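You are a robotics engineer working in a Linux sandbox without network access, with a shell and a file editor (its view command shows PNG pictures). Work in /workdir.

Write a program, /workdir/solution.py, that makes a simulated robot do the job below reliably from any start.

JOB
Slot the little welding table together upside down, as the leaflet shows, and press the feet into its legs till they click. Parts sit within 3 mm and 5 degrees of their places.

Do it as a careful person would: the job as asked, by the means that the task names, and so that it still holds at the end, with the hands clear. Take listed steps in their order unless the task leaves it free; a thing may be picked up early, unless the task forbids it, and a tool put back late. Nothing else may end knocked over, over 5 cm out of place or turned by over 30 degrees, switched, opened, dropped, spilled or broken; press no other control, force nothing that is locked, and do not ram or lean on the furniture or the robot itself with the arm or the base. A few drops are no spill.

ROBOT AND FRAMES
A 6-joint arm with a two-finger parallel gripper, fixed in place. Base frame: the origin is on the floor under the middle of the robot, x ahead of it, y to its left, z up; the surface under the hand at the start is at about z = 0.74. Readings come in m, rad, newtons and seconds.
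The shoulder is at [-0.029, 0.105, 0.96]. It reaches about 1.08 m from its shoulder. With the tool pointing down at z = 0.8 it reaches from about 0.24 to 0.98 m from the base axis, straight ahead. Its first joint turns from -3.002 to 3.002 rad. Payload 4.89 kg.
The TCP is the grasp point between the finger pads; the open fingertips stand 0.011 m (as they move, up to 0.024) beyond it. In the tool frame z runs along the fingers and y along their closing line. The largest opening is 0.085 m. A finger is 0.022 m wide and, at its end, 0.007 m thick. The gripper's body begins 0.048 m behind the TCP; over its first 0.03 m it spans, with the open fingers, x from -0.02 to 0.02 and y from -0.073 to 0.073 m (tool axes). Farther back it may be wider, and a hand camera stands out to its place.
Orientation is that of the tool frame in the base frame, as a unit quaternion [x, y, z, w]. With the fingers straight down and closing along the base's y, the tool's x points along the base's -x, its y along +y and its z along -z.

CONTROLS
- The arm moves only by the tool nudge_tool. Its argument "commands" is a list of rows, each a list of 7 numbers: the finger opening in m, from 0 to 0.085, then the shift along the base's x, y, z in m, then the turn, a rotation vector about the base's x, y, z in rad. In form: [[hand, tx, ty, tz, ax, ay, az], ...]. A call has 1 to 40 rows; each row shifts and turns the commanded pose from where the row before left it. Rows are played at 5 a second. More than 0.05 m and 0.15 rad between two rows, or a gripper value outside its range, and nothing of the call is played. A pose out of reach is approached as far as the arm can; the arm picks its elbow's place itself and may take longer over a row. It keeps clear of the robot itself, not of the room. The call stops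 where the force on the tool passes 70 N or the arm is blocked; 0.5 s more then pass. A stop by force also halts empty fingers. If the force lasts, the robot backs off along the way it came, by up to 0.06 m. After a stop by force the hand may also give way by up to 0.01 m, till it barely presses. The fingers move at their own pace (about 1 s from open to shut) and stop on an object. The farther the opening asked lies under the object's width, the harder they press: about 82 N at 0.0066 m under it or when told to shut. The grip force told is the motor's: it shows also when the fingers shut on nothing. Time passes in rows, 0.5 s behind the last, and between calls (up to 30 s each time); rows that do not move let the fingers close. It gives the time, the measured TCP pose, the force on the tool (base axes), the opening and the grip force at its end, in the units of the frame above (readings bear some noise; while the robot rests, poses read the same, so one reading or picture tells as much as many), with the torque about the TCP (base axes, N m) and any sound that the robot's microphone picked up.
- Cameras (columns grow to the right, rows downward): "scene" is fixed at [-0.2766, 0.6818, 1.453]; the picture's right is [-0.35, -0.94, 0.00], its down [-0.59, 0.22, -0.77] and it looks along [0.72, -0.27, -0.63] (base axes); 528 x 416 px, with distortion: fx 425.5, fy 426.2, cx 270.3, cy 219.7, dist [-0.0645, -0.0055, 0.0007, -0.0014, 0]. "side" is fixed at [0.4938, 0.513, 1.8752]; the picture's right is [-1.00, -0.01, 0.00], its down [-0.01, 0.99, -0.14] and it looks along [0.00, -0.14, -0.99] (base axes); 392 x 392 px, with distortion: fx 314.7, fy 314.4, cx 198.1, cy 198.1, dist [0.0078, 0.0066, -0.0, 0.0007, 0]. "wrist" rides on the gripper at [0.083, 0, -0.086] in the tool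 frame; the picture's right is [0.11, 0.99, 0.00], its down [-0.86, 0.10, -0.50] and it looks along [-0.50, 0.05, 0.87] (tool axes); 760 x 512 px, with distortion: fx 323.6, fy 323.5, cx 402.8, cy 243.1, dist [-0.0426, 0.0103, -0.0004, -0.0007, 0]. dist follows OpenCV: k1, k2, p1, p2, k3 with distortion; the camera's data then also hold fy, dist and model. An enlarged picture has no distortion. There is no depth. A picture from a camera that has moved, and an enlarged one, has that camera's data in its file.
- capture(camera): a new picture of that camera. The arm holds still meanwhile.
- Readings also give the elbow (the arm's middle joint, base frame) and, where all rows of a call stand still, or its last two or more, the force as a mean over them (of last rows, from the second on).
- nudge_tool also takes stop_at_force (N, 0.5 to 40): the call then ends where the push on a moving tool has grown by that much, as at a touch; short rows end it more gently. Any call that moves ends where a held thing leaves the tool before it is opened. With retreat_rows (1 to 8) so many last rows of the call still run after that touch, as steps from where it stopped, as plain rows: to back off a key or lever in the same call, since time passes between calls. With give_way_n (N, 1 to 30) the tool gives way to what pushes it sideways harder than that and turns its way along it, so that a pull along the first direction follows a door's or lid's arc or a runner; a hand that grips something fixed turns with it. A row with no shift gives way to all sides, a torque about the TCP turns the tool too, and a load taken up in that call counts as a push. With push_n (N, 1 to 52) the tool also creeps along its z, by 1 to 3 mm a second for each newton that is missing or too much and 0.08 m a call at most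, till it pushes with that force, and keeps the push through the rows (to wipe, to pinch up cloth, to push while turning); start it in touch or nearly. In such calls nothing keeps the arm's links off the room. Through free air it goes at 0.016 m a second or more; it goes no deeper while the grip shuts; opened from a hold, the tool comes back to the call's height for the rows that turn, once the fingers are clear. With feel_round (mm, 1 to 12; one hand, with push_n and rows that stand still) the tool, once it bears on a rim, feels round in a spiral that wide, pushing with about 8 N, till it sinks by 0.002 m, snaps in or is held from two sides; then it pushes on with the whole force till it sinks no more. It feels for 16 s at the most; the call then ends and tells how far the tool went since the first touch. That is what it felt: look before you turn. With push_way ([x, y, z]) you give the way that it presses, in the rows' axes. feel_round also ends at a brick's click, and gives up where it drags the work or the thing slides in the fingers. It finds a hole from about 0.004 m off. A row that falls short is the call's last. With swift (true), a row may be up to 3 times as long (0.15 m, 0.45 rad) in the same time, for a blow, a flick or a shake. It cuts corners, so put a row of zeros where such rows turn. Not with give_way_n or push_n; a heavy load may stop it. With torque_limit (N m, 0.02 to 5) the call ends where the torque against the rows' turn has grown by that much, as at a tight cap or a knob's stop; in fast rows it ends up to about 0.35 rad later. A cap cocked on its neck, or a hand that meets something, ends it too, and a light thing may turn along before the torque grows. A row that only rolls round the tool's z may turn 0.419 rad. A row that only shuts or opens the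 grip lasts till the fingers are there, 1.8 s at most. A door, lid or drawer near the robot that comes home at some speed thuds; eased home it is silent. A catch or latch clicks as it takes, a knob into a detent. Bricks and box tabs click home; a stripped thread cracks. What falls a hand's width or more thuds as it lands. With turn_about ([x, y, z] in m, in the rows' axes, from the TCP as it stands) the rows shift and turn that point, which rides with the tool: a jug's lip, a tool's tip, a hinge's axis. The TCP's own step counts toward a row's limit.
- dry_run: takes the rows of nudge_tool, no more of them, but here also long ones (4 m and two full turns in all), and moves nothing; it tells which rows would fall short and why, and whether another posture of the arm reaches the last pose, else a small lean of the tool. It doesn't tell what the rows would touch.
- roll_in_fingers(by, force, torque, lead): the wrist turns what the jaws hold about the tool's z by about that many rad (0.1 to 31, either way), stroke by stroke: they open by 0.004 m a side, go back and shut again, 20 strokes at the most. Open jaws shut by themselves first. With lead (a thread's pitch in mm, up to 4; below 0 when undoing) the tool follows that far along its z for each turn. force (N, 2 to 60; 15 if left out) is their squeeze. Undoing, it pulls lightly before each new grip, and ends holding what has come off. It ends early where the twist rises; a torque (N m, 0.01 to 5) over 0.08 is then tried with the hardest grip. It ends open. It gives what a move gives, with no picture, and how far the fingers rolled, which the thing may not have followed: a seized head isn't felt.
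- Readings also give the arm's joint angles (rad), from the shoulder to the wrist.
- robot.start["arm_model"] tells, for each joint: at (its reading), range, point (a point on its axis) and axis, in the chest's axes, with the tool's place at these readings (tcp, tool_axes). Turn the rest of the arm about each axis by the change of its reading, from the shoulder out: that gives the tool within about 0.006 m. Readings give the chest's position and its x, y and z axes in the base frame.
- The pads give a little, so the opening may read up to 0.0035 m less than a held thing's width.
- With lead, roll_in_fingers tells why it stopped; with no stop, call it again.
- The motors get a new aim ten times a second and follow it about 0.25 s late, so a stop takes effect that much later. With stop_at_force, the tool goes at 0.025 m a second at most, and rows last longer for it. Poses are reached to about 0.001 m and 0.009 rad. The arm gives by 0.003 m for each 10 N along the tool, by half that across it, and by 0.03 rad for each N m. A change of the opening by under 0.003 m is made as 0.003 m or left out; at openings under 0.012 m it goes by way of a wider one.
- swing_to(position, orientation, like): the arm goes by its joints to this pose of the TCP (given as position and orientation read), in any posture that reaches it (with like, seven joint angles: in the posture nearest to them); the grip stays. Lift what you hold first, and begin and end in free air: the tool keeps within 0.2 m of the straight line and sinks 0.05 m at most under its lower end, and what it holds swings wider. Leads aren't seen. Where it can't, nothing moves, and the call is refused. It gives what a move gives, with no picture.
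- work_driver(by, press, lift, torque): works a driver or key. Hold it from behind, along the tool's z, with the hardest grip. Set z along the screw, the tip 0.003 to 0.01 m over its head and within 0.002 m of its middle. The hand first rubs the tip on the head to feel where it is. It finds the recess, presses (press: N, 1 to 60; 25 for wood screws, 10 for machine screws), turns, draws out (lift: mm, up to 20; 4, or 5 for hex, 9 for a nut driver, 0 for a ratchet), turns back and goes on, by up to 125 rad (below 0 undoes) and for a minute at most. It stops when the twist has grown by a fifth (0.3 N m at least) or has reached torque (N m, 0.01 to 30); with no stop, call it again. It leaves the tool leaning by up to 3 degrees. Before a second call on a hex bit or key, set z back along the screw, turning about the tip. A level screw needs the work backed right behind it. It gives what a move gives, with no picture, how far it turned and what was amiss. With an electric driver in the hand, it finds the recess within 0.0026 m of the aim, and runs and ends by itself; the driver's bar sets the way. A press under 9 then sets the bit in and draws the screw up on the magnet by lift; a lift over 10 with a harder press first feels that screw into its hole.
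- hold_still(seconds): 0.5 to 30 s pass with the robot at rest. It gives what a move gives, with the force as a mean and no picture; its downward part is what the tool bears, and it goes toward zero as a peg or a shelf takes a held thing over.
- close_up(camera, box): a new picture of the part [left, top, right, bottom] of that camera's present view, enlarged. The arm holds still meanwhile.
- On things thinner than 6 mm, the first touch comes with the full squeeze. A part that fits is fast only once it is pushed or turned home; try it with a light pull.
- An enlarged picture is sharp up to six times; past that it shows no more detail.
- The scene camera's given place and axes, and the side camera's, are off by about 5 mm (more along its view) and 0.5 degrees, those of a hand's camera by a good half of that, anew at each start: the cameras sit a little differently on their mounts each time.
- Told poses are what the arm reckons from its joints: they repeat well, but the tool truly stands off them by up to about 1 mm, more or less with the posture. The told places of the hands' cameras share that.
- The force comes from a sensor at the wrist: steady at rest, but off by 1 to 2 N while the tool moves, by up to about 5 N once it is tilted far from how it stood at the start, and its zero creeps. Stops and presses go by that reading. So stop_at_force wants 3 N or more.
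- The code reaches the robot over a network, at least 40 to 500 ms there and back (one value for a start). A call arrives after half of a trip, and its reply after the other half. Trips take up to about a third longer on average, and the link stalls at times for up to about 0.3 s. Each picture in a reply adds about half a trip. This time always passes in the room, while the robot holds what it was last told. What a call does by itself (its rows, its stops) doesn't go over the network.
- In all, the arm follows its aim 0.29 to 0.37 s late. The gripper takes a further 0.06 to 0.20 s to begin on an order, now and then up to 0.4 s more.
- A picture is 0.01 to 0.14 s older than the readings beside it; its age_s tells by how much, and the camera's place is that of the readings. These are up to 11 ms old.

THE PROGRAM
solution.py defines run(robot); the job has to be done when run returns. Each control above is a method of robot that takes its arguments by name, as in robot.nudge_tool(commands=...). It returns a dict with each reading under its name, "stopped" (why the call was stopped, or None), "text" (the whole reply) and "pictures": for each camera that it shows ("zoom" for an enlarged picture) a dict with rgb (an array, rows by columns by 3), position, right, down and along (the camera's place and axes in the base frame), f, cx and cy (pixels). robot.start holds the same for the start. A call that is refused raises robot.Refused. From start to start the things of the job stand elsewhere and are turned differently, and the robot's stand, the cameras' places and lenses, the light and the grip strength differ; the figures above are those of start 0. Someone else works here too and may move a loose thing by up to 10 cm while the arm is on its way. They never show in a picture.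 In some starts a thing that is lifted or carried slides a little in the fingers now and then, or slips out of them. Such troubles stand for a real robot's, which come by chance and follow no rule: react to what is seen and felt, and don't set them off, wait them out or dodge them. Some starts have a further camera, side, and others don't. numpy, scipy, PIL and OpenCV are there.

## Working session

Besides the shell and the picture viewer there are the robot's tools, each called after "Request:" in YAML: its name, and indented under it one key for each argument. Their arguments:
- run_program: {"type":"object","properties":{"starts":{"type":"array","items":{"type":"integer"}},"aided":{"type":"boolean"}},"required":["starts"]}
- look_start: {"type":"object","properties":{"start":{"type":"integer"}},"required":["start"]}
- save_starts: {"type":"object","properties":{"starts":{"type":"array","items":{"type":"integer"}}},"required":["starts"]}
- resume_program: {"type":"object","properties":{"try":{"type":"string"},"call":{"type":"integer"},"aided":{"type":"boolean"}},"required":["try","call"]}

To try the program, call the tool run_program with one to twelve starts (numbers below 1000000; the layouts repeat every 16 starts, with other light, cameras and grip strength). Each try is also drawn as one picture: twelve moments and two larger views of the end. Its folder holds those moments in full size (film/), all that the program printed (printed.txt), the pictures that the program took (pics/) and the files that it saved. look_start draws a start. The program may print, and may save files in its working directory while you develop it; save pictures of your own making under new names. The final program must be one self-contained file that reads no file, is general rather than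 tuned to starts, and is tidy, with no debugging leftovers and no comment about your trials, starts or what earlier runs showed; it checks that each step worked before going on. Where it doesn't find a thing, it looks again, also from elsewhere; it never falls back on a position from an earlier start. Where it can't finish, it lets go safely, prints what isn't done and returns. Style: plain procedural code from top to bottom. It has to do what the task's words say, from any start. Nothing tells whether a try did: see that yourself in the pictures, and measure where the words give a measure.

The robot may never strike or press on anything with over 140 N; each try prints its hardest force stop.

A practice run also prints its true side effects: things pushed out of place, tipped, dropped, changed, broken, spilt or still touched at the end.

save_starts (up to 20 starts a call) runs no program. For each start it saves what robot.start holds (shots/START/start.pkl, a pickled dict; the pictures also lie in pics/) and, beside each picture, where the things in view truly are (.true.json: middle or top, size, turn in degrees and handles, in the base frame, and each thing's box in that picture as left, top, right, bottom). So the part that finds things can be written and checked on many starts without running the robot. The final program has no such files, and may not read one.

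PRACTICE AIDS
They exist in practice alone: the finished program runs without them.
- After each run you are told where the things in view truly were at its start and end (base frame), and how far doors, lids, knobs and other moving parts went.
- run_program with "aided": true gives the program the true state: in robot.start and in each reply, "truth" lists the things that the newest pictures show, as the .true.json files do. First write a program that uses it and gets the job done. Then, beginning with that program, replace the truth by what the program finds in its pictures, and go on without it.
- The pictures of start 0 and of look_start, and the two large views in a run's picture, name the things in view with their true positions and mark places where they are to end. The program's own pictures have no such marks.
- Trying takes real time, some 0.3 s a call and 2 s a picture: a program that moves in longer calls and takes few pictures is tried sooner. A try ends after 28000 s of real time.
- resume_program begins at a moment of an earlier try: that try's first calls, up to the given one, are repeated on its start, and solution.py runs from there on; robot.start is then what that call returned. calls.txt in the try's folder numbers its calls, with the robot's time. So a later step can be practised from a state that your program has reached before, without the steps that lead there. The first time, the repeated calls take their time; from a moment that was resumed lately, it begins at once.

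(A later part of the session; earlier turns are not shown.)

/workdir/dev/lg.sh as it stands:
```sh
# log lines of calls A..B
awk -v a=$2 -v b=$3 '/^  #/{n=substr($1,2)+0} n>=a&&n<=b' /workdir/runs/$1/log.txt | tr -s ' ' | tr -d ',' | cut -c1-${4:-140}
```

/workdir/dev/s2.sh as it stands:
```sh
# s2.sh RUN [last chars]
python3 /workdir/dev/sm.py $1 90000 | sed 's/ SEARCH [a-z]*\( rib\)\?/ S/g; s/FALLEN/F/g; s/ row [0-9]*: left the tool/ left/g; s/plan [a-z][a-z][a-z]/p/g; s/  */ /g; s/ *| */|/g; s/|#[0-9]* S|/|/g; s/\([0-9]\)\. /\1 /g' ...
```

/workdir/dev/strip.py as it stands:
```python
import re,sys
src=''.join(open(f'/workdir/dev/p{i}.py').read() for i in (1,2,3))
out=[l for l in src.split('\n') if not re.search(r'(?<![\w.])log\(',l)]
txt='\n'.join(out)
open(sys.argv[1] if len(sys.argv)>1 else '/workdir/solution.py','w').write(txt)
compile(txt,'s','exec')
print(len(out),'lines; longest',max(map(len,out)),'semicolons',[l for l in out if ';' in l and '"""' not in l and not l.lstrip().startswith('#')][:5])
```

```bash
cd /workdir; sh dev/s2.sh 038 500; for d in runs/038_*; do echo $d $(grep -h 'FELT' $d/log.txt | cut -c1-70) $(grep -h FINAL $d/log.txt) $(grep -c NOCLICK $d/log.txt); done
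```

```text
038_start328 plans 16 grip 79.1 clicks 4|#78 FELT True 1.17 -0.1 -0.2 2.8 -1.0|#310 hand leg 0.93 x2.5 z0.3 p-2 T-4.0 0.2 -0.2 1.0|#331 CHECK 0.85 -1.91 0.77 0.53 -2.5 0.9 1 0.|#331 END 0.68 0.10|#331 END 0.58 0.13|#331 END 0.68 0.08|#436 DONE|#437 FINAL 2.5 1.8 1.6 0 
038_start333 plans 16 grip 86.8 clicks 4|#44 FELT True 0.23 -0.5 -0.4 3.3 -1.0|#63 pushed lon 2.6994|#212 pushed cro 11.8546|#215 REGRIP 11.81|#264 hand leg 0.82 x-0.7 z-13.2 p-26 T-4.1 0.1 -1.1 1.0|#268 RIM -2.6 -1.1 11.0|#424 DONE|#425 FINAL 1.3 1.9 0.9 0 
038_start334 plans 18 grip 96.0 clicks 4|#44 FELT True -0.42 -0.3 0.8 3.2 -1.0|#100 NEWLEG 0.45 0.6 0.85 0.65 0|#152 STUCK True|#223 p 0.9 0.0 -69|#241 LEVER True|#243 reach|#251 MOVED|#257 F 0.93 1.1 0.5 0.5 4.|#268 REGRIP -0.43|#457 DONE|#458 FINAL 1.3 1.2 1 0 
038_start335 plans 16 grip 25.9 clicks 4|#48 FELT True -0.07 -0.6 -0.4 2.3 -1.0|#441 DONE|#442 FINAL 1 1.4 1 0 
038_start336 plans 18 grip 86.3 clicks 4|#54 FELT True -0.26 0.0 0.1 3.0 -1.0|#70 RIM 1.3 1.2 -1.6|#73 REGRIP 15.15|#193 pushed cro 3.2632|#242 look leg 0.9 -0.5 0.0 -2.0|#318 left|#318 LOST leg 0.15|#342 left|#342 LOST leg 0.16|#461 DONE|#462 FINAL 2.1 1.2 1.2 0 
038_start337 plans 18 grip 86.8 clicks 4|#58 FELT True -0.27 -0.5 -0.6 3.0 -1.0|#69 left|#69 STUCK False|#92 RIM -0.4 -0.7 -1.7|#95 REGRIP 9.97|#103 RIM -0.2 -0.2 -0.1|#106 REGRIP 5.93|#116 RIM -0.7 -1.8 14.5|#119 REGRIP -6.49|#129 REGRIP 8.18|#139 REGRIP 8.32|#149 RIM -0.5 -1.5 12.4|#150 PUTBACK long rib 0.06|#161 MOVED|#513 DONE|#514 FINAL 1.2 2.1 0.5 0 
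038_start338 plans 17 grip 90.9 clicks 4|#67 FELT True -0.17 -0.2 -0.2 2.6 -1.0|#148 left|#148 LOST long rib 0.17|#163 F 0.88 0.2 -0.6 0.3 90.|#169 EDGE -6.0|#176 TIPPED 0.00|#180 REGRIP 11.49|#451 DONE|#452 FINAL 0.9 1.1 1 0 
038_start339 plans 16 grip 84.8 clicks 4|#48 FELT True -0.98 -0.5 0.6 3.1 -1.0|#271 END 0.29 0.46|#404 DONE|#405 FINAL 0.8 1.1 1.7 0 
runs/038_start328 FELT True 1.1702 [-0.1, -0.2, 2.8] -1.0 FINAL [2.5 1.8 1.6 0. ] 0
runs/038_start333 FELT True 0.2357 [-0.5, -0.4, 3.3] -1.0 FINAL [1.3 1.9 0.9 0. ] 0
runs/038_start334 FELT True -0.4298 [-0.3, 0.8, 3.2] -1.0 FINAL [1.3 1.2 1. 0. ] 0
runs/038_start335 FELT True -0.0711 [-0.6, -0.4, 2.3] -1.0 FINAL [1. 1.4 1. 0. ] 0
runs/038_start336 FELT True -0.2695 [0.0, 0.1, 3.0] -1.0 FINAL [2.1 1.2 1.2 0. ] 0
runs/038_start337 FELT True -0.271 [-0.5, -0.6, 3.0] -1.0 FINAL [1.2 2.1 0.5 0. ] 0
runs/038_start338 FELT True -0.1739 [-0.2, -0.2, 2.6] -1.0 FINAL [0.9 1.1 1. 0. ] 0
runs/038_start339 FELT True -0.986 [-0.5, 0.6, 3.1] -1.0 FINAL [0.8 1.1 1.7 0. ] 0
```

```bash
cd /workdir; sh dev/lg.sh 038_start337 60 112 125 | grep -v picture | head -80
```

```text
 #60 179.3 5 [0.5775 0.4222 0.9033] [0.2 0.0 -0.2] [-0.01 0.03 -0.01] 0.0 63.5 
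 #61 181.8 3 [0.5775 0.4222 0.9032] [-0.1 0.0 -0.1] [0.01 -0.02 -0.01] 0.0853 0.0 
calib 5 0.9674 [577.44 422.61 741.42] 141.6076 [-0.22 0.85] 1.0674 [ 2.45 -0.11 0.65] [-4.69 4.44 -6.18]
PLAN long rib [ 1.93 269.93 598.11 780.97 0. 0. ]
 #62 186.6 18 [0.2701 0.5976 0.9028] [0.0 -0.2 -0.1] [0.04 0.0 -0.01] 0.0853 0.2 
look 1.0 [ 0.11 0.19 -0.06]
 #65 189.2 3 [0.2702 0.5976 0.9028] [0.0 -0.2 -0.1] [0.05 -0.01 -0.01] 0.0156 0.4 
 #66 190.7 4 [0.2702 0.5978 0.827] [-0.1 0.1 0.2] [0.0 -0.01 0.02] 0.0156 0.2 
 #67 194.2 14 [0.2702 0.5984 0.7812] [0.1 -0.2 0.6] [0.05 0.02 0.0] 0.0156 0.0 
 #68 196.1 3 [0.2702 0.5984 0.7813] [0.0 -0.2 0.5] [0.02 0.02 -0.04] 0.0044 83.7 
 #69 198.8 9 [0.2702 0.5981 0.8209] [-0.2 0.1 -0.2] [0.0 -0.03 -0.01] 0.0 50.1 stopped in row 9: the held thing left the tool
STUCK False
 #70 199.7 1 [0.2701 0.5981 0.8196] [-0.2 0.2 0.0] [-0.02 -0.02 -0.01] 0.0 69.2 
 #71 201.4 3 [0.2701 0.598 0.8196] [-0.2 0.2 0.3] [-0.03 -0.02 -0.02] 0.0149 0.1 
 #72 202.9 4 [0.2701 0.598 0.8648] [0.0 0.5 0.0] [-0.07 0.0 -0.01] 0.0149 0.2 
 #73 204.2 3 [0.27 0.598 0.9027] [0.4 -0.1 -0.2] [0.03 0.05 0.0] 0.0149 0.0 
 #74 206.5 3 [0.27 0.598 0.9026] [0.4 0.0 0.1] [0.02 0.06 -0.01] 0.0853 0.1 
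look 1.0 [ 0.58 -0.29 -0.01]
 #76 210.8 17 [0.5552 0.4423 0.9817] [-0.2 -0.1 -0.3] [0.02 -0.02 -0.01] 0.0853 0.0 
 #78 217.3 28 [0.602 0.4065 0.9812] [-0.3 -0.1 0.4] [0.01 -0.05 0.0] 0.0853 0.1 
plate 1.0 [ 0.14 -0.16 -0. ] 0.2786
PLAN long rib [ 1.93 304.97 622.4 780.99 0. 0. ]
 #80 224.7 28 [0.305 0.622 0.902] [0.3 -0.1 0.1] [0.05 0.04 -0.01] 0.0853 0.1 
look 1.0 [0.26 0.32 0.07]
 #83 227.4 3 [0.3051 0.6226 0.9025] [0.1 -0.3 0.2] [0.05 0.01 0.0] 0.0152 0.0 
 #84 228.9 4 [0.3051 0.6227 0.8265] [0.2 0.0 0.5] [0.0 0.02 0.0] 0.0152 0.1 
 #85 232.4 14 [0.3056 0.6228 0.782] [0.1 0.2 0.3] [-0.01 0.01 0.0] 0.0152 0.0 
 #86 234.5 3 [0.3056 0.6229 0.782] [0.0 0.0 0.2] [0.0 0.0 -0.04] 0.0044 83.5 
 #87 237.0 9 [0.3052 0.6222 0.822] [0.1 -0.6 -2.1] [0.09 0.01 -0.01] 0.0044 83.1 
carry long rib 0.1781 0
 #88 245.0 34 [0.5471 0.3843 0.8223] [0.0 -0.5 -1.7] [0.08 -0.01 0.01] 0.0044 83.1 
 #89 247.7 10 [0.5472 0.3845 0.7928] [-0.1 -0.3 -1.3] [0.04 -0.02 0.02] 0.0044 83.1 
inhand 0.74 [0.28 0.71 0. ] [0. 0. 2.33] T [ 0.1 -0.9 -9.7 0. ]
 #91 249.6 4 [0.5434 0.3789 0.7907] [-1.5 -1.9 -1.8] [-0.06 0.09 0.03] 0.0044 83.2 
 #92 251.4 11 [0.5434 0.3793 0.7892] [-0.4 -0.7 -1.7] [0.02 0.01 -0.02] 0.0044 84.3 stopped in row 6: F ro 
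touch 5.307
RIM [-0.4 -0.7 -1.7]
 #93 252.5 2 [0.5432 0.3792 0.8013] [-0.4 -0.1 -2.4] [0.02 -0.06 -0.02] 0.0044 83.5 
 #94 254.2 5 [0.5385 0.3729 0.8014] [0.0 -0.1 -2.0] [0.03 0.01 -0.01] 0.0044 83.3 
 #95 256.1 19 [0.5394 0.3746 0.7941] [-0.1 0.1 0.0] [0.04 0.02 -0.01] 0.0044 83.6 stopped in row 6: F ro 
REGRIP 9.9753
 #96 257.6 3 [0.5394 0.3744 0.7941] [-0.3 -0.4 0.4] [0.03 -0.01 0.0] 0.012 0.1 
 #97 259.3 5 [0.5413 0.3777 0.7847] [-0.2 -0.4 -0.3] [0.05 -0.03 0.01] 0.012 0.1 
 #98 261.2 3 [0.5416 0.3781 0.7838] [1.1 1.6 0.0] [0.16 -0.06 0.0] 0.0044 83.6 
 #99 263.1 6 [0.5461 0.3844 0.7918] [-0.2 -0.6 -1.6] [0.09 -0.03 0.0] 0.0044 83.7 
 #100 264.4 3 [0.5462 0.3844 0.7919] [-0.2 -0.3 -1.6] [0.05 -0.03 0.0] 0.0044 83.1 
inhand 0.95 [0.46 0.64 0. ] [0. 0. 0.5] T [ 0.1 -0.4 -5.4 1. ]
 #102 266.2 4 [0.543 0.3799 0.7899] [0.1 -0.1 -1.6] [0.02 0.04 0.01] 0.0044 83.7 
 #103 267.7 11 [0.5434 0.3799 0.7892] [-0.2 -0.2 -0.1] [0.05 0.04 0.0] 0.0044 83.4 stopped in row 4: F ro 
touch 6.0325
RIM [-0.2 -0.2 -0.1]
 #104 268.9 2 [0.5433 0.3802 0.8009] [-0.3 0.0 -1.8] [0.0 -0.02 -0.02] 0.0044 83.0 
 #105 270.5 5 [0.5375 0.3735 0.8011] [0.1 0.4 -1.8] [-0.06 0.04 -0.01] 0.0044 83.1 
 #106 272.8 19 [0.54 0.3752 0.7895] [-0.8 -0.2 0.4] [-0.03 -0.13 -0.02] 0.0044 83.5 stopped in row 8: F ro 
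REGRIP 5.9364
 #107 274.3 3 [0.5387 0.3749 0.7894] [-0.3 -0.7 0.3] [0.06 -0.02 0.01] 0.012 0.1 
 #108 275.9 4 [0.5416 0.3781 0.7847] [-0.2 -0.6 0.6] [0.08 -0.04 0.01] 0.012 0.2 
 #109 277.7 3 [0.5416 0.3782 0.7841] [0.2 0.3 0.7] [0.05 -0.04 0.0] 0.0044 83.4 
 #110 279.6 6 [0.546 0.3847 0.7922] [-0.1 -0.5 -1.8] [0.08 -0.03 0.0] 0.0044 83.6 
 #111 280.9 3 [0.5461 0.3847 0.7924] [-0.1 -0.4 -1.7] [0.06 -0.04 0.0] 0.0044 83.8 
inhand 0.95 [0.47 0.43 0. ] [-0. 0. 0.43] T [ 0.2 -0.3 -0.8 1. ]
```

```bash
cd /workdir; sh dev/lg.sh 038_start337 113 165 118 | grep -v picture | head -75
```

```text
 #113 282.8 4 [0.5419 0.3791 0.7907] [-0.3 0.0 -1.7] [0.0 -0.03 -0.01] 0.0044 84.0 
 #114 285.1 11 [0.5422 0.3793 0.785] [0.2 -0.3 -1.1] [0.02 0.0 0.02] 0.0044 83.9 stopped in row 9: F ro 
touch 1.5139
 #115 287.9 10 [0.5402 0.3768 0.7851] [-1.4 0.3 7.9] [-0.26 -0.48 -0.03] 0.0044 83.6 
 #116 289.6 5 [0.5464 0.3842 0.7856] [-0.7 -1.8 14.5] [0.6 0.78 0.08] 0.0044 83.2 
RIM [-0.7 -1.8 14.5]
 #117 290.9 3 [0.546 0.3844 0.7965] [-0.1 -0.3 -1.8] [0.04 -0.01 -0.01] 0.0044 83.8 
 #118 292.6 5 [0.5409 0.3776 0.7964] [0.3 -0.1 -2.0] [0.03 0.04 0.0] 0.0044 83.6 
 #119 295.7 17 [0.5408 0.3788 0.7776] [0.3 0.2 -1.6] [0.08 -0.04 0.02] 0.0044 84.6 stopped in row 12: F r 
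REGRIP -6.4947
 #120 297.2 3 [0.5408 0.3788 0.7776] [0.3 -0.5 0.4] [0.08 0.03 0.01] 0.012 0.0 
 #121 298.7 4 [0.541 0.3787 0.7838] [0.2 -0.6 -0.2] [0.09 0.02 -0.02] 0.012 0.0 
 #122 300.8 3 [0.541 0.3787 0.7838] [0.5 -0.4 -0.4] [0.11 0.01 -0.01] 0.0044 83.1 
 #123 302.7 6 [0.5446 0.3863 0.7917] [-0.4 -0.4 0.2] [0.01 -0.07 0.0] 0.0044 83.7 
 #124 304.0 3 [0.5445 0.3862 0.7917] [-0.1 -0.7 -0.8] [0.04 -0.08 0.0] 0.0044 83.9 
inhand 0.74 [-0.87 0.71 0. ] [0. 0. 1.02] T [ 1.2 -0.7 -7.5 1. ]
 #126 305.6 4 [0.5444 0.3857 0.7917] [-1.1 -1.7 4.6] [0.33 0.36 0.06] 0.0044 83.2 stopped in row 3: F ro 
 #127 306.7 2 [0.5444 0.3852 0.802] [0.4 0.1 -2.3] [-0.01 0.05 -0.01] 0.0044 84.0 
 #128 308.4 5 [0.5391 0.3787 0.8015] [0.1 -0.3 -2.1] [0.06 0.01 -0.02] 0.0044 83.7 
 #129 310.4 19 [0.539 0.3789 0.792] [-0.1 -0.3 -1.8] [0.05 -0.02 0.02] 0.0044 83.7 stopped in row 7: F ro 
REGRIP 8.1874
 #130 311.9 3 [0.539 0.3789 0.7919] [0.1 -0.2 0.0] [0.04 0.01 0.01] 0.012 0.0 
 #131 313.4 4 [0.5405 0.3783 0.7844] [0.0 0.3 0.3] [-0.04 0.0 0.01] 0.012 0.1 
 #132 315.7 3 [0.5405 0.3783 0.7844] [0.2 0.3 0.4] [-0.02 0.02 0.0] 0.0044 82.9 
 #133 317.6 6 [0.5452 0.3865 0.7922] [-0.2 -0.6 -0.6] [0.04 -0.06 -0.02] 0.0044 83.4 
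 #134 318.9 3 [0.5449 0.3866 0.7922] [-0.1 -0.5 -0.2] [0.04 -0.09 0.01] 0.0044 84.0 
inhand 0.74 [-1.1 0.67 -0. ] [-0. 0. 1.] T [ 1.5 -0.9 -7.1 0. ]
 #136 320.4 4 [0.5422 0.3851 0.7924] [-0.1 -0.1 -1.1] [0.03 -0.04 -0.01] 0.0044 83.1 stopped in row 3: F ro 
 #137 321.5 2 [0.5421 0.3851 0.8018] [0.1 -0.1 -2.2] [0.01 0.02 -0.02] 0.0044 83.8 
 #138 323.2 5 [0.5373 0.3787 0.8021] [0.0 0.0 -1.6] [0.01 0.01 -0.01] 0.0044 83.4 
 #139 325.5 19 [0.5372 0.379 0.7927] [-0.1 0.1 -1.9] [0.0 -0.01 0.01] 0.0044 83.1 stopped in row 8: F ro 
REGRIP 8.322
 #140 327.0 3 [0.5373 0.379 0.7927] [0.1 -0.3 -0.1] [0.02 0.01 -0.01] 0.012 0.3 
 #141 328.7 5 [0.5407 0.3785 0.7843] [0.1 -0.7 0.4] [0.1 0.02 0.0] 0.012 0.1 
 #142 330.8 3 [0.5407 0.3785 0.7844] [0.2 -0.8 0.4] [0.12 0.08 0.01] 0.0044 83.4 
 #143 332.7 6 [0.5446 0.3861 0.7917] [0.1 -0.6 -1.4] [0.1 -0.02 0.0] 0.0044 83.6 
 #144 334.0 3 [0.5447 0.386 0.7918] [-0.1 -0.8 -1.5] [0.13 -0.04 0.0] 0.0044 83.7 
inhand 0.8333 [3.73 0.33 0. ] [ 0. 0. -1.45] T [-0. -0.2 0.4 1. ]
 #146 335.9 4 [0.5455 0.378 0.79] [-0.1 0.0 -1.6] [0.0 0.0 0.0] 0.0044 83.6 
 #147 338.5 11 [0.5452 0.3784 0.7839] [-0.2 0.4 -1.2] [-0.06 -0.01 -0.01] 0.0044 83.8 stopped in row 10: F r 
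touch 0.1847
 #148 341.2 10 [0.5435 0.3757 0.7838] [-0.8 -0.5 8.7] [0.04 -0.02 0.02] 0.0044 83.2 
 #149 342.9 5 [0.5495 0.3833 0.7845] [-0.5 -1.5 12.4] [0.19 0.2 0.03] 0.0044 84.0 
RIM [-0.5 -1.5 12.4]
 #150 344.2 3 [0.5489 0.3829 0.7964] [-0.1 -0.1 -1.9] [0.02 -0.01 0.0] 0.0044 83.9 
PUTBACK long rib 0.0636
carry long rib 0.178 0
 #151 352.5 35 [0.3045 0.6235 0.8123] [-0.2 0.1 -1.6] [0.0 -0.03 0.0] 0.0044 83.9 
 #152 355.7 18 [0.3049 0.6233 0.7939] [-0.5 -0.1 -0.1] [-0.07 -0.1 -0.01] 0.0044 84.1 stopped in row 13: F r 
 #153 356.6 1 [0.3042 0.6236 0.7929] [0.2 -0.1 -1.4] [0.03 0.03 0.01] 0.0044 84.5 
 #154 358.3 3 [0.3043 0.6236 0.7928] [-0.2 0.3 0.5] [-0.04 -0.01 0.0] 0.0159 0.0 
 #155 359.6 3 [0.304 0.6233 0.838] [-0.2 -0.3 0.2] [0.06 -0.02 -0.01] 0.0159 0.0 
 #156 361.1 4 [0.3039 0.6232 0.9026] [-0.4 -0.3 -0.3] [0.05 -0.07 -0.01] 0.0159 0.1 
 #157 363.4 3 [0.3039 0.6232 0.9025] [-0.3 -0.3 0.0] [0.06 -0.05 0.0] 0.0853 0.0 
 #158 367.3 16 [0.555 0.4434 0.9815] [-0.3 0.2 0.4] [-0.03 -0.06 -0.01] 0.0853 0.0 
 #160 373.9 28 [0.6013 0.4072 0.9813] [-0.3 -0.1 0.0] [0.01 -0.04 -0.01] 0.0853 0.0 
plate 1.0 [ 0.57 8.69 -0. ] 6.9002
MOVED
SEARCH long rib
 #162 379.4 20 [0.3094 0.6523 0.9922] [0.1 -0.2 0.3] [0.03 0.01 0.0] 0.0853 0.0 
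 #164 384.0 18 [0.2502 0.5632 0.9817] [-0.4 0.5 0.6] [-0.09 -0.03 -0.03] 0.0853 0.0 
```

```bash
cd /workdir; python3 dev/strip.py && python3 -m py_compile solution.py && grep -c 'log(' solution.py; grep -n 'truth\|_f\b' solution.py; wc -l solution.py; cp solution.py dev/clean_039.txt; python3 -m pyflakes solution.py 2>&1 | head; grep -n 'log' solution.py
```

```text
1744 lines; longest 117 semicolons ['    Its outlines in the first view give guesses; the other views tell their height and slope.']
1
1743 solution.py
python3.13: No module named pyflakes
467:    rows, columns = np.gradient(cv2.GaussianBlur(np.log(image + 15), (0, 0), blur), axis=(0, 1))
548:    return np.sign(error) * np.sqrt(np.log1p(error ** 2))
817:    likely = cv2.morphologyEx(np.uint8(right_colour(bench, kind, view.image)), cv2.MORPH_OPEN, np.ones((7, 7)))
```

Request:
run_program:
  starts: [400,401,402,403,404,405,406,407,408,409,410,411]

```text
start 400: the program ran to its end; ended at 1068 s after 466 calls; force stops 0; side effects: none; picture: runs/039_start400/film.png
truly, at the start (base frame, m): long rib middle [0.299, 0.649, 0.767], turned -56.0 degrees; cross rib middle [0.64, 0.256, 0.771], turned -56.0 degrees; table leg middle [0.451, 0.839, 0.799], turned -50.0 degrees; long rib middle [0.336, 0.668, 0.767], turned -56.0 degrees; cross rib middle [0.663, 0.221, 0.771], turned -56.0 degrees; table leg middle [0.538, 0.771, 0.799], turned -72.0 degrees; long rib middle [0.369, 0.696, 0.767], turned -56.0 degrees; cross rib middle [0.687, 0.186, 0.771], turned -56.0 degrees; table leg middle [0.484, 0.71, 0.799], turned -99.0 degrees; long rib middle [0.4, 0.725, 0.767], turned -56.0 degrees; cross rib middle [0.711, 0.151, 0.771], turned -56.0 degrees; table leg middle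 [0.538, 0.716, 0.799], turned -90.0 degrees; rubber foot middle [0.57, 0.106, 0.753], turned -139.0 degrees; rubber foot middle [0.848, 0.292, 0.753], turned -128.0 degrees; rubber foot middle [0.468, 0.272, 0.753], turned -39.0 degrees; rubber foot middle [0.883, 0.201, 0.753], turned -137.0 degrees
truly, at the end (base frame, m): long rib middle [0.573, 0.412, 0.762], turned 146.0 degrees; cross rib middle [0.534, 0.497, 0.766], turned -35.0 degrees; table leg middle [0.558, 0.559, 0.807], turned -35.0 degrees; long rib middle [0.555, 0.386, 0.762], turned 145.0 degrees; cross rib middle [0.508, 0.515, 0.766], turned -35.0 degrees; table leg middle [0.485, 0.453, 0.807], turned -35.0 degrees; long rib middle [0.628, 0.492, 0.762], turned 145.0 degrees; cross rib middle [0.666, 0.407, 0.766], turned -35.0 degrees; table leg middle [0.643, 0.345, 0.807], turned -35.0 degrees; long rib middle [0.646, 0.518, 0.762], turned 146.0 degrees; cross rib middle [0.693, 0.389, 0.766], turned -35.0 degrees; table leg middle [0.717, 0.451, 0.807], turned -125.0 degrees; rubber foot middle [0.717, 0.451, 0.868], turned -90.0 degrees; rubber foot middle [0.643, 0.345, 0.868], turned -85.0 degrees; rubber foot middle [0.558, 0.559, 0.868], turned 2.0 degrees; rubber foot middle [0.485, 0.453, 0.868], turned -90.0 degrees

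start 401: the program ran to its end; ended at 953 s after 411 calls; force stops 0; side effects: none; picture: runs/039_start401/film.png
truly, at the start (base frame, m): long rib middle [0.27, 0.599, 0.76], turned -55.0 degrees; cross rib middle [0.616, 0.21, 0.764], turned -55.0 degrees; table leg middle [0.438, 0.809, 0.792], turned -50.0 degrees; long rib middle [0.305, 0.623, 0.76], turned -55.0 degrees; cross rib middle [0.64, 0.175, 0.764], turned -55.0 degrees; table leg middle [0.555, 0.648, 0.792], turned -36.0 degrees; long rib middle [0.34, 0.647, 0.76], turned -55.0 degrees; cross rib middle [0.664, 0.14, 0.764], turned -55.0 degrees; table leg middle [0.454, 0.711, 0.792], turned -61.0 degrees; long rib middle [0.375, 0.671, 0.76], turned -55.0 degrees; cross rib middle [0.688, 0.105, 0.764], turned -55.0 degrees; table leg middle [0.487, 0.602, 0.792], turned -25.0 degrees; rubber foot middle [0.831, 0.131, 0.745], turned 149.0 degrees; rubber foot middle [0.82, 0.035, 0.745], turned 169.0 degrees; rubber foot middle [0.482, 0.121, 0.745], turned -173.0 degrees; rubber foot middle [0.714, 0.312, 0.745], turned 83.0 degrees
truly, at the end (base frame, m): long rib middle [0.548, 0.385, 0.755], turned 142.0 degrees; cross rib middle [0.514, 0.474, 0.759], turned -38.0 degrees; table leg middle [0.694, 0.415, 0.8], turned -38.0 degrees; long rib middle [0.528, 0.36, 0.755], turned 142.0 degrees; cross rib middle [0.489, 0.494, 0.759], turned -38.0 degrees; table leg middle [0.613, 0.312, 0.8], turned -38.0 degrees; long rib middle [0.609, 0.462, 0.755], turned 142.0 degrees; cross rib middle [0.641, 0.373, 0.759], turned -38.0 degrees; table leg middle [0.542, 0.535, 0.8], turned -38.0 degrees; long rib middle [0.629, 0.487, 0.755], turned 142.0 degrees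; cross rib middle [0.667, 0.353, 0.759], turned -38.0 degrees; table leg middle [0.462, 0.433, 0.8], turned -39.0 degrees; rubber foot middle [0.462, 0.433, 0.862], turned -167.0 degrees; rubber foot middle [0.694, 0.415, 0.862], turned -136.0 degrees; rubber foot middle [0.613, 0.312, 0.862], turned -119.0 degrees; rubber foot middle [0.542, 0.535, 0.862], turned 97.0 degrees

start 402: the program ran to its end; ended at 968 s after 427 calls; force stops 0; side effects: none; picture: runs/039_start402/film.png
truly, at the start (base frame, m): long rib middle [0.196, 0.709, 0.758], turned -47.0 degrees; cross rib middle [0.592, 0.373, 0.762], turned -47.0 degrees; table leg middle [0.246, 0.914, 0.79], turned -56.0 degrees; long rib middle [0.228, 0.738, 0.758], turned -47.0 degrees; cross rib middle [0.621, 0.341, 0.762], turned -47.0 degrees; table leg middle [0.4, 0.917, 0.79], turned -9.0 degrees; long rib middle [0.26, 0.768, 0.758], turned -47.0 degrees; cross rib middle [0.65, 0.309, 0.762], turned -47.0 degrees; table leg middle [0.382, 0.849, 0.79], turned -46.0 degrees; long rib middle [0.292, 0.797, 0.758], turned -47.0 degrees; cross rib middle [0.68, 0.278, 0.762], turned -47.0 degrees; table leg middle [0.426, 0.762, 0.79], turned -58.0 degrees; rubber foot middle [0.42, 0.421, 0.743], turned 118.0 degrees; rubber foot middle [0.702, 0.448, 0.743], turned -92.0 degrees; rubber foot middle [0.465, 0.322, 0.743], turned 35.0 degrees; rubber foot middle [0.819, 0.414, 0.743], turned 174.0 degrees
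truly, at the end (base frame, m): long rib middle [0.48, 0.498, 0.752], turned 158.0 degrees; cross rib middle [0.422, 0.574, 0.756], turned -21.0 degrees; table leg middle [0.383, 0.519, 0.798], turned -22.0 degrees; long rib middle [0.468, 0.467, 0.752], turned 159.0 degrees; cross rib middle [0.392, 0.586, 0.756], turned -21.0 degrees; table leg middle [0.431, 0.64, 0.798], turned -22.0 degrees; long rib middle [0.517, 0.59, 0.752], turned 159.0 degrees; cross rib middle [0.574, 0.513, 0.756], turned -21.0 degrees; table leg middle [0.615, 0.569, 0.798], turned -21.0 degrees; long rib middle [0.529, 0.62, 0.752], turned 158.0 degrees; cross rib middle [0.605, 0.501, 0.756], turned -21.0 degrees; table leg middle [0.566, 0.446, 0.798], turned -22.0 degrees; rubber foot middle [0.566, 0.446, 0.861], turned 152.0 degrees; rubber foot middle [0.383, 0.519, 0.861], turned -43.0 degrees; rubber foot middle [0.431, 0.64, 0.861], turned 45.0 degrees; rubber foot middle [0.615, 0.569, 0.861], turned -138.0 degrees

start 403: the program ran to its end; ended at 912 s after 456 calls; force stops 0; side effects: none; picture: runs/039_start403/film.png
truly, at the start (base frame, m): long rib middle [0.384, 0.67, 0.776], turned -50.0 degrees; cross rib middle [0.763, 0.313, 0.78], turned -50.0 degrees; table leg middle [0.561, 0.885, 0.807], turned -32.0 degrees; long rib middle [0.416, 0.697, 0.776], turned -50.0 degrees; cross rib middle [0.79, 0.281, 0.78], turned -50.0 degrees; table leg middle [0.637, 0.818, 0.807], turned -54.0 degrees; long rib middle [0.448, 0.724, 0.776], turned -50.0 degrees; cross rib middle [0.817, 0.249, 0.78], turned -50.0 degrees; table leg middle [0.576, 0.789, 0.807], turned -54.0 degrees; long rib middle [0.48, 0.751, 0.776], turned -50.0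 degrees; cross rib middle [0.844, 0.217, 0.78], turned -50.0 degrees; table leg middle [0.599, 0.667, 0.807], turned -48.0 degrees; rubber foot middle [0.571, 0.334, 0.761], turned -73.0 degrees; rubber foot middle [0.832, 0.1, 0.761], turned -52.0 degrees; rubber foot middle [0.87, 0.175, 0.761], turned 162.0 degrees; rubber foot middle [0.864, 0.419, 0.761], turned -75.0 degrees
truly, at the end (base frame, m): long rib middle [0.625, 0.428, 0.771], turned 159.0 degrees; cross rib middle [0.568, 0.501, 0.775], turned -22.0 degrees; table leg middle [0.755, 0.497, 0.815], turned -112.0 degrees; long rib middle [0.613, 0.398, 0.771], turned 159.0 degrees; cross rib middle [0.539, 0.513, 0.775], turned -22.0 degrees; table leg middle [0.577, 0.567, 0.815], turned -112.0 degrees; long rib middle [0.66, 0.517, 0.771], turned 159.0 degrees; cross rib middle [0.716, 0.443, 0.775], turned -21.0 degrees; table leg middle [0.53, 0.448, 0.815], turned -21.0 degrees; long rib middle [0.672, 0.547, 0.771], turned 158.0 degrees; cross rib middle [0.746, 0.432, 0.775], turned -21.0 degrees; table leg middle [0.708, 0.378, 0.815], turned -111.0 degrees; rubber foot middle [0.708, 0.378, 0.876], turned -107.0 degrees; rubber foot middle [0.53, 0.448, 0.876], turned 25.0 degrees; rubber foot middle [0.577, 0.567, 0.876], turned -92.0 degrees; rubber foot middle [0.755, 0.497, 0.876], turned -32.0 degrees

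start 404: the program ran to its end; ended at 1161 s after 552 calls; force stops 0; side effects: none; picture: runs/039_start404/film.png
truly, at the start (base frame, m): long rib middle [0.196, 0.73, 0.774], turned -47.0 degrees; cross rib middle [0.596, 0.391, 0.777], turned -47.0 degrees; table leg middle [0.223, 0.927, 0.803], turned -57.0 degrees; long rib middle [0.225, 0.757, 0.774], turned -47.0 degrees; cross rib middle [0.623, 0.362, 0.777], turned -47.0 degrees; table leg middle [0.473, 0.928, 0.803], turned -49.0 degrees; long rib middle [0.254, 0.784, 0.774], turned -47.0 degrees; cross rib middle [0.65, 0.333, 0.777], turned -47.0 degrees; table leg middle [0.335, 0.82, 0.803], turned -51.0 degrees; long rib middle [0.283, 0.811, 0.774], turned -47.0 degrees; cross rib middle [0.677, 0.305, 0.777], turned -47.0 degrees; table leg middle [0.53, 0.745, 0.803], turned -32.0 degrees; rubber foot middle [0.824, 0.341, 0.76], turned -166.0 degrees; rubber foot middle [0.615, 0.455, 0.76], turned 96.0 degrees; rubber foot middle [0.667, 0.602, 0.76], turned -115.0 degrees; rubber foot middle [0.46, 0.381, 0.76], turned -51.0 degrees
truly, at the end (base frame, m): long rib middle [0.397, 0.559, 0.769], turned -99.0 degrees; cross rib middle [0.454, 0.626, 0.773], turned -99.0 degrees; table leg middle [0.515, 0.63, 0.811], turned -9.0 degrees; long rib middle [0.368, 0.564, 0.769], turned -99.0 degrees; cross rib middle [0.458, 0.655, 0.773], turned -99.0 degrees; table leg middle [0.396, 0.65, 0.811], turned -9.0 degrees; long rib middle [0.487, 0.545, 0.769], turned -99.0 degrees; cross rib middle [0.43, 0.478, 0.773], turned -99.0 degrees; table leg middle [0.369, 0.473, 0.811], turned -9.0 degrees; long rib middle [0.516, 0.54, 0.769], turned -99.0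 degrees; cross rib middle [0.425, 0.449, 0.773], turned -99.0 degrees; table leg middle [0.487, 0.454, 0.811], turned -99.0 degrees; rubber foot middle [0.487, 0.454, 0.868], turned 167.0 degrees; rubber foot middle [0.396, 0.65, 0.868], turned -133.0 degrees; rubber foot middle [0.369, 0.473, 0.868], turned -57.0 degrees; rubber foot middle [0.515, 0.63, 0.868], turned 3.0 degrees

start 405: the program ran to its end; ended at 1066 s after 534 calls; force stops 0; side effects: none; picture: runs/039_start405/film.png
truly, at the start (base frame, m): long rib middle [0.071, 0.681, 0.76], turned -40.0 degrees; cross rib middle [0.509, 0.394, 0.763], turned -40.0 degrees; table leg middle [0.169, 0.957, 0.79], turned -55.0 degrees; long rib middle [0.097, 0.712, 0.76], turned -40.0 degrees; cross rib middle [0.54, 0.368, 0.763], turned -40.0 degrees; table leg middle [0.239, 0.867, 0.79], turned -65.0 degrees; long rib middle [0.123, 0.742, 0.76], turned -40.0 degrees; cross rib middle [0.571, 0.342, 0.763], turned -40.0 degrees; table leg middle [0.371, 0.771, 0.79], turned -44.0 degrees; long rib middle [0.149, 0.773, 0.76], turned -40.0 degrees; cross rib middle [0.602, 0.317, 0.763], turned -40.0 degrees; table leg middle [0.318, 0.753, 0.79], turned -39.0 degrees; rubber foot middle [0.634, 0.582, 0.746], turned -156.0 degrees; rubber foot middle [0.598, 0.198, 0.746], turned -37.0 degrees; rubber foot middle [0.776, 0.358, 0.746], turned 147.0 degrees; rubber foot middle [0.603, 0.487, 0.746], turned -82.0 degrees
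truly, at the end (base frame, m): long rib middle [0.382, 0.584, 0.755], turned -175.0 degrees; cross rib middle [0.462, 0.544, 0.758], turned 4.0 degrees; table leg middle [0.289, 0.592, 0.798], turned 4.0 degrees; long rib middle [0.38, 0.614, 0.755], turned -175.0 degrees; cross rib middle [0.492, 0.546, 0.758], turned 4.0 degrees; table leg middle [0.473, 0.607, 0.798], turned -85.0 degrees; long rib middle [0.389, 0.491, 0.755], turned -175.0 degrees; cross rib middle [0.31, 0.531, 0.758], turned 5.0 degrees; table leg middle [0.3, 0.47, 0.798], turned -85.0 degrees; long rib middle [0.392, 0.461, 0.755], turned -175.0 degrees; cross rib middle [0.279, 0.529, 0.758], turned 5.0 degrees; table leg middle [0.481, 0.483, 0.798], turned -86.0 degrees; rubber foot middle [0.473, 0.607, 0.856], turned 178.0 degrees; rubber foot middle [0.289, 0.592, 0.856], turned 40.0 degrees; rubber foot middle [0.481, 0.483, 0.856], turned 141.0 degrees; rubber foot middle [0.3, 0.47, 0.856], turned -118.0 degrees

start 406: the program ran to its end; ended at 995 s after 395 calls; force stops 0; side effects: none; picture: runs/039_start406/film.png
truly, at the start (base frame, m): long rib middle [0.226, 0.58, 0.763], turned -49.0 degrees; cross rib middle [0.613, 0.23, 0.767], turned -49.0 degrees; table leg middle [0.451, 0.824, 0.794], turned -67.0 degrees; long rib middle [0.257, 0.607, 0.763], turned -49.0 degrees; cross rib middle [0.641, 0.199, 0.767], turned -49.0 degrees; table leg middle [0.439, 0.727, 0.794], turned -44.0 degrees; long rib middle [0.288, 0.634, 0.763], turned -49.0 degrees; cross rib middle [0.668, 0.168, 0.767], turned -49.0 degrees; table leg middle [0.384, 0.66, 0.794], turned -73.0 degrees; long rib middle [0.32, 0.661, 0.763], turned -49.0 degrees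; cross rib middle [0.686, 0.129, 0.767], turned -48.0 degrees; table leg middle [0.446, 0.625, 0.794], turned -32.0 degrees; rubber foot middle [0.77, 0.269, 0.748], turned -151.0 degrees; rubber foot middle [0.832, 0.019, 0.748], turned 121.0 degrees; rubber foot middle [0.44, 0.243, 0.748], turned 28.0 degrees; rubber foot middle [0.877, 0.402, 0.748], turned 24.0 degrees
truly, at the end (base frame, m): long rib middle [0.453, 0.399, 0.758], turned 123.0 degrees; cross rib middle [0.45, 0.491, 0.761], turned -57.0 degrees; table leg middle [0.495, 0.538, 0.802], turned -57.0 degrees; long rib middle [0.427, 0.382, 0.758], turned 123.0 degrees; cross rib middle [0.433, 0.517, 0.761], turned -57.0 degrees; table leg middle [0.491, 0.312, 0.802], turned -57.0 degrees; long rib middle [0.533, 0.45, 0.758], turned 123.0 degrees; cross rib middle [0.535, 0.358, 0.761], turned -57.0 degrees; table leg middle [0.597, 0.38, 0.802], turned -57.0 degrees; long rib middle [0.559, 0.467, 0.758], turned 123.0 degrees; cross rib middle [0.552, 0.332, 0.761], turned -57.0 degrees; table leg middle [0.389, 0.47, 0.802], turned -57.0 degrees; rubber foot middle [0.597, 0.38, 0.862], turned -131.0 degrees; rubber foot middle [0.389, 0.47, 0.862], turned 165.0 degrees; rubber foot middle [0.491, 0.312, 0.862], turned 46.0 degrees; rubber foot middle [0.495, 0.538, 0.862], turned -41.0 degrees

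start 407: the program ran to its end; ended at 1173 s after 499 calls; force stops 0; side effects: none; picture: runs/039_start407/film.png
truly, at the start (base frame, m): long rib middle [0.241, 0.714, 0.774], turned -49.0 degrees; cross rib middle [0.629, 0.357, 0.777], turned -49.0 degrees; table leg middle [0.314, 0.957, 0.801], turned -89.0 degrees; long rib middle [0.269, 0.739, 0.774], turned -49.0 degrees; cross rib middle [0.654, 0.329, 0.777], turned -49.0 degrees; table leg middle [0.447, 0.848, 0.801], turned -35.0 degrees; long rib middle [0.297, 0.763, 0.774], turned -49.0 degrees; cross rib middle [0.678, 0.301, 0.777], turned -49.0 degrees; table leg middle [0.501, 0.805, 0.801], turned -89.0 degrees; long rib middle [0.325, 0.788, 0.774], turned -49.0 degrees; cross rib middle [0.703, 0.273, 0.777], turned -49.0 degrees; table leg middle [0.384, 0.635, 0.801], turned -64.0 degrees; rubber foot middle [0.726, 0.509, 0.761], turned 89.0 degrees; rubber foot middle [0.467, 0.333, 0.761], turned -66.0 degrees; rubber foot middle [0.628, 0.14, 0.761], turned -37.0 degrees; rubber foot middle [0.844, 0.268, 0.761], turned 150.0 degrees
truly, at the end (base frame, m): long rib middle [0.537, 0.561, 0.769], turned 157.0 degrees; cross rib middle [0.489, 0.628, 0.772], turned -23.0 degrees; table leg middle [0.499, 0.686, 0.809], turned -113.0 degrees; long rib middle [0.526, 0.535, 0.769], turned 157.0 degrees; cross rib middle [0.463, 0.639, 0.772], turned -23.0 degrees; table leg middle [0.454, 0.581, 0.809], turned -23.0 degrees; long rib middle [0.571, 0.639, 0.769], turned 157.0 degrees; cross rib middle [0.619, 0.572, 0.772], turned -24.0 degrees; table leg middle [0.654, 0.618, 0.809], turned -113.0 degrees; long rib middle [0.582, 0.665, 0.769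], turned 157.0 degrees; cross rib middle [0.645, 0.561, 0.772], turned -24.0 degrees; table leg middle [0.609, 0.515, 0.809], turned -24.0 degrees; rubber foot middle [0.499, 0.686, 0.862], turned 120.0 degrees; rubber foot middle [0.454, 0.581, 0.862], turned -24.0 degrees; rubber foot middle [0.609, 0.515, 0.862], turned 31.0 degrees; rubber foot middle [0.654, 0.618, 0.862], turned -154.0 degrees

start 408: the program ran to its end; ended at 864 s after 396 calls; force stops 0; side effects: none; picture: runs/039_start408/film.png
truly, at the start (base frame, m): long rib middle [0.262, 0.612, 0.771], turned -46.0 degrees; cross rib middle [0.663, 0.275, 0.775], turned -46.0 degrees; table leg middle [0.48, 0.833, 0.8], turned -38.0 degrees; long rib middle [0.29, 0.639, 0.771], turned -46.0 degrees; cross rib middle [0.69, 0.247, 0.775], turned -46.0 degrees; table leg middle [0.394, 0.774, 0.8], turned -70.0 degrees; long rib middle [0.319, 0.666, 0.771], turned -46.0 degrees; cross rib middle [0.717, 0.218, 0.775], turned -46.0 degrees; table leg middle [0.483, 0.627, 0.8], turned -48.0 degrees; long rib middle [0.347, 0.694, 0.771], turned -46.0 degrees; cross rib middle [0.745, 0.19, 0.775], turned -46.0 degrees; table leg middle [0.612, 0.625, 0.8], turned -93.0 degrees; rubber foot middle [0.503, 0.723, 0.758], turned 157.0 degrees; rubber foot middle [0.512, 0.274, 0.758], turned -154.0 degrees; rubber foot middle [0.773, 0.486, 0.758], turned 153.0 degrees; rubber foot middle [0.744, 0.416, 0.758], turned -2.0 degrees
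truly, at the end (base frame, m): long rib middle [0.545, 0.39, 0.766], turned 173.0 degrees; cross rib middle [0.476, 0.444, 0.77], turned -7.0 degrees; table leg middle [0.469, 0.506, 0.808], turned -7.0 degrees; long rib middle [0.541, 0.361, 0.766], turned 173.0 degrees; cross rib middle [0.446, 0.447, 0.77], turned -7.0 degrees; table leg middle [0.455, 0.386, 0.808], turned -97.0 degrees; long rib middle [0.556, 0.48, 0.766], turned 173.0 degrees; cross rib middle [0.624, 0.426, 0.77], turned -7.0 degrees; table leg middle [0.632, 0.365, 0.808], turned -97.0 degrees; long rib middle [0.559, 0.509, 0.766], turned 173.0 degrees; cross rib middle [0.654, 0.422, 0.77], turned -7.0 degrees; table leg middle [0.647, 0.484, 0.808], turned -97.0 degrees; rubber foot middle [0.647, 0.484, 0.865], turned 105.0 degrees; rubber foot middle [0.455, 0.386, 0.865], turned 176.0 degrees; rubber foot middle [0.632, 0.365, 0.865], turned 119.0 degrees; rubber foot middle [0.469, 0.506, 0.865], turned 28.0 degrees

start 409: the program ran to its end; ended at 1029 s after 493 calls; force stops 0; side effects: none; picture: runs/039_start409/film.png
truly, at the start (base frame, m): long rib middle [0.289, 0.676, 0.759], turned -44.0 degrees; cross rib middle [0.703, 0.349, 0.762], turned -44.0 degrees; table leg middle [0.399, 0.872, 0.786], turned -68.0 degrees; long rib middle [0.315, 0.702, 0.759], turned -44.0 degrees; cross rib middle [0.722, 0.316, 0.762], turned -45.0 degrees; table leg middle [0.409, 0.81, 0.786], turned -48.0 degrees; long rib middle [0.34, 0.729, 0.759], turned -44.0 degrees; cross rib middle [0.756, 0.298, 0.762], turned -44.0 degrees; table leg middle [0.426, 0.759, 0.786], turned -38.0 degrees; long rib middle [0.366, 0.755, 0.759], turned -44.0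 degrees; cross rib middle [0.783, 0.272, 0.762], turned -44.0 degrees; table leg middle [0.452, 0.648, 0.786], turned -80.0 degrees; rubber foot middle [0.817, 0.525, 0.746], turned 32.0 degrees; rubber foot middle [0.447, 0.481, 0.746], turned 29.0 degrees; rubber foot middle [0.757, 0.508, 0.746], turned -88.0 degrees; rubber foot middle [0.927, 0.457, 0.746], turned -81.0 degrees
truly, at the end (base frame, m): long rib middle [0.539, 0.498, 0.754], turned -57.0 degrees; cross rib middle [0.536, 0.58, 0.758], turned -57.0 degrees; table leg middle [0.481, 0.56, 0.794], turned -57.0 degrees; long rib middle [0.516, 0.483, 0.754], turned -56.0 degrees; cross rib middle [0.521, 0.603, 0.757], turned -57.0 degrees; table leg middle [0.669, 0.483, 0.794], turned -56.0 degrees; long rib middle [0.61, 0.545, 0.754], turned -57.0 degrees; cross rib middle [0.614, 0.463, 0.757], turned -57.0 degrees; table leg middle [0.574, 0.42, 0.794], turned -56.0 degrees; long rib middle [0.634, 0.56, 0.754], turned -57.0 degrees; cross rib middle [0.629, 0.44, 0.757], turned -57.0 degrees; table leg middle [0.575, 0.623, 0.794], turned -56.0 degrees; rubber foot middle [0.575, 0.623, 0.847], turned 43.0 degrees; rubber foot middle [0.574, 0.42, 0.847], turned 19.0 degrees; rubber foot middle [0.669, 0.483, 0.847], turned -104.0 degrees; rubber foot middle [0.481, 0.56, 0.847], turned -66.0 degrees

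start 410: the program ran to its end; ended at 896 s after 417 calls; force stops 0; side effects: none; picture: runs/039_start410/film.png
truly, at the start (base frame, m): long rib middle [0.341, 0.67, 0.763], turned -42.0 degrees; cross rib middle [0.765, 0.368, 0.767], turned -42.0 degrees; table leg middle [0.346, 0.885, 0.794], turned -49.0 degrees; long rib middle [0.369, 0.701, 0.763], turned -42.0 degrees; cross rib middle [0.796, 0.339, 0.767], turned -42.0 degrees; table leg middle [0.457, 0.804, 0.794], turned -24.0 degrees; long rib middle [0.398, 0.732, 0.763], turned -42.0 degrees; cross rib middle [0.827, 0.311, 0.767], turned -42.0 degrees; table leg middle [0.489, 0.761, 0.794], turned -26.0 degrees; long rib middle [0.426, 0.763, 0.763], turned -42.0 degrees; cross rib middle [0.858, 0.282, 0.767], turned -42.0 degrees; table leg middle [0.533, 0.75, 0.794], turned -31.0 degrees; rubber foot middle [1.024, 0.359, 0.748], turned -129.0 degrees; rubber foot middle [0.917, 0.404, 0.748], turned 127.0 degrees; rubber foot middle [0.619, 0.394, 0.748], turned 117.0 degrees; rubber foot middle [0.933, 0.235, 0.748], turned -166.0 degrees
truly, at the end (base frame, m): long rib middle [0.621, 0.528, 0.758], turned 129.0 degrees; cross rib middle [0.608, 0.621, 0.762], turned -51.0 degrees; table leg middle [0.649, 0.673, 0.803], turned -51.0 degrees; long rib middle [0.596, 0.508, 0.758], turned 129.0 degrees; cross rib middle [0.588, 0.645, 0.762], turned -51.0 degrees; table leg middle [0.769, 0.525, 0.803], turned 39.0 degrees; long rib middle [0.696, 0.589, 0.758], turned 129.0 degrees; cross rib middle [0.709, 0.496, 0.762], turned -51.0 degrees; table leg middle [0.669, 0.444, 0.803], turned 39.0 degrees; long rib middle [0.721, 0.609, 0.758],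 turned 129.0 degrees; cross rib middle [0.729, 0.472, 0.762], turned -51.0 degrees; table leg middle [0.548, 0.593, 0.803], turned -51.0 degrees; rubber foot middle [0.649, 0.673, 0.863], turned -119.0 degrees; rubber foot middle [0.548, 0.593, 0.863], turned 145.0 degrees; rubber foot middle [0.669, 0.444, 0.863], turned 158.0 degrees; rubber foot middle [0.769, 0.525, 0.863], turned -137.0 degrees

start 411: the program ran to its end; ended at 1152 s after 491 calls; force stops 0; side effects: none; picture: runs/039_start411/film.png
truly, at the start (base frame, m): long rib middle [0.316, 0.593, 0.759], turned -55.0 degrees; cross rib middle [0.66, 0.199, 0.762], turned -55.0 degrees; table leg middle [0.407, 0.791, 0.788], turned -36.0 degrees; long rib middle [0.349, 0.616, 0.759], turned -55.0 degrees; cross rib middle [0.683, 0.166, 0.762], turned -55.0 degrees; table leg middle [0.444, 0.686, 0.788], turned -65.0 degrees; long rib middle [0.382, 0.639, 0.759], turned -55.0 degrees; cross rib middle [0.706, 0.133, 0.762], turned -55.0 degrees; table leg middle [0.571, 0.699, 0.788], turned -81.0 degrees; long rib middle [0.415, 0.661, 0.759], turned -55.0 degrees; cross rib middle [0.729, 0.1, 0.762], turned -55.0 degrees; table leg middle [0.629, 0.59, 0.788], turned -35.0 degrees; rubber foot middle [0.754, 0.377, 0.745], turned -127.0 degrees; rubber foot middle [0.802, 0.24, 0.745], turned -160.0 degrees; rubber foot middle [0.983, 0.244, 0.745], turned -164.0 degrees; rubber foot middle [0.571, 0.038, 0.745], turned 172.0 degrees
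truly, at the end (base frame, m): long rib middle [0.517, 0.393, 0.754], turned -110.0 degrees; cross rib middle [0.587, 0.449, 0.757], turned -110.0 degrees; table leg middle [0.587, 0.271, 0.797], turned -110.0 degrees; long rib middle [0.489, 0.403, 0.754], turned -110.0 degrees; cross rib middle [0.597, 0.478, 0.757], turned -110.0 degrees; table leg middle [0.649, 0.443, 0.797], turned -20.0 degrees; long rib middle [0.604, 0.362, 0.754], turned -110.0 degrees; cross rib middle [0.535, 0.306, 0.757], turned -110.0 degrees; table leg middle [0.534, 0.484, 0.797], turned -20.0 degrees; long rib middle [0.632, 0.352, 0.754], turned -110.0 degrees; cross rib middle [0.524, 0.278, 0.757], turned -110.0 degrees; table leg middle [0.472, 0.313, 0.797], turned -110.0 degrees; rubber foot middle [0.649, 0.443, 0.854], turned -84.0 degrees; rubber foot middle [0.472, 0.313, 0.854], turned 167.0 degrees; rubber foot middle [0.534, 0.484, 0.854], turned -103.0 degrees; rubber foot middle [0.587, 0.271, 0.854], turned 168.0 degrees
```

```bash
cd /workdir; for d in runs/039_*; do echo "$d: $(cat $d/printed.txt 2>/dev/null | head -c 200)"; done; ls runs/039_start404 runs/039_start404/film
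```

```text
runs/039_start400: 
runs/039_start401: 
runs/039_start402: 
runs/039_start403: 
runs/039_start404: 
runs/039_start405: 
runs/039_start406: 
runs/039_start407: 
runs/039_start408: 
runs/039_start409: 
runs/039_start410: 
runs/039_start411: 
runs/039_start404:
calls.txt
film
film.png
pics
printed.txt
solution.py

runs/039_start404/film:
00_0s.png
01_50s.png
02_110s.png
03_137s.png
04_197s.png
05_273s.png
06_387s.png
07_534s.png
08_731s.png
09_861s.png
10_1016s.png
11_1161s.png
```

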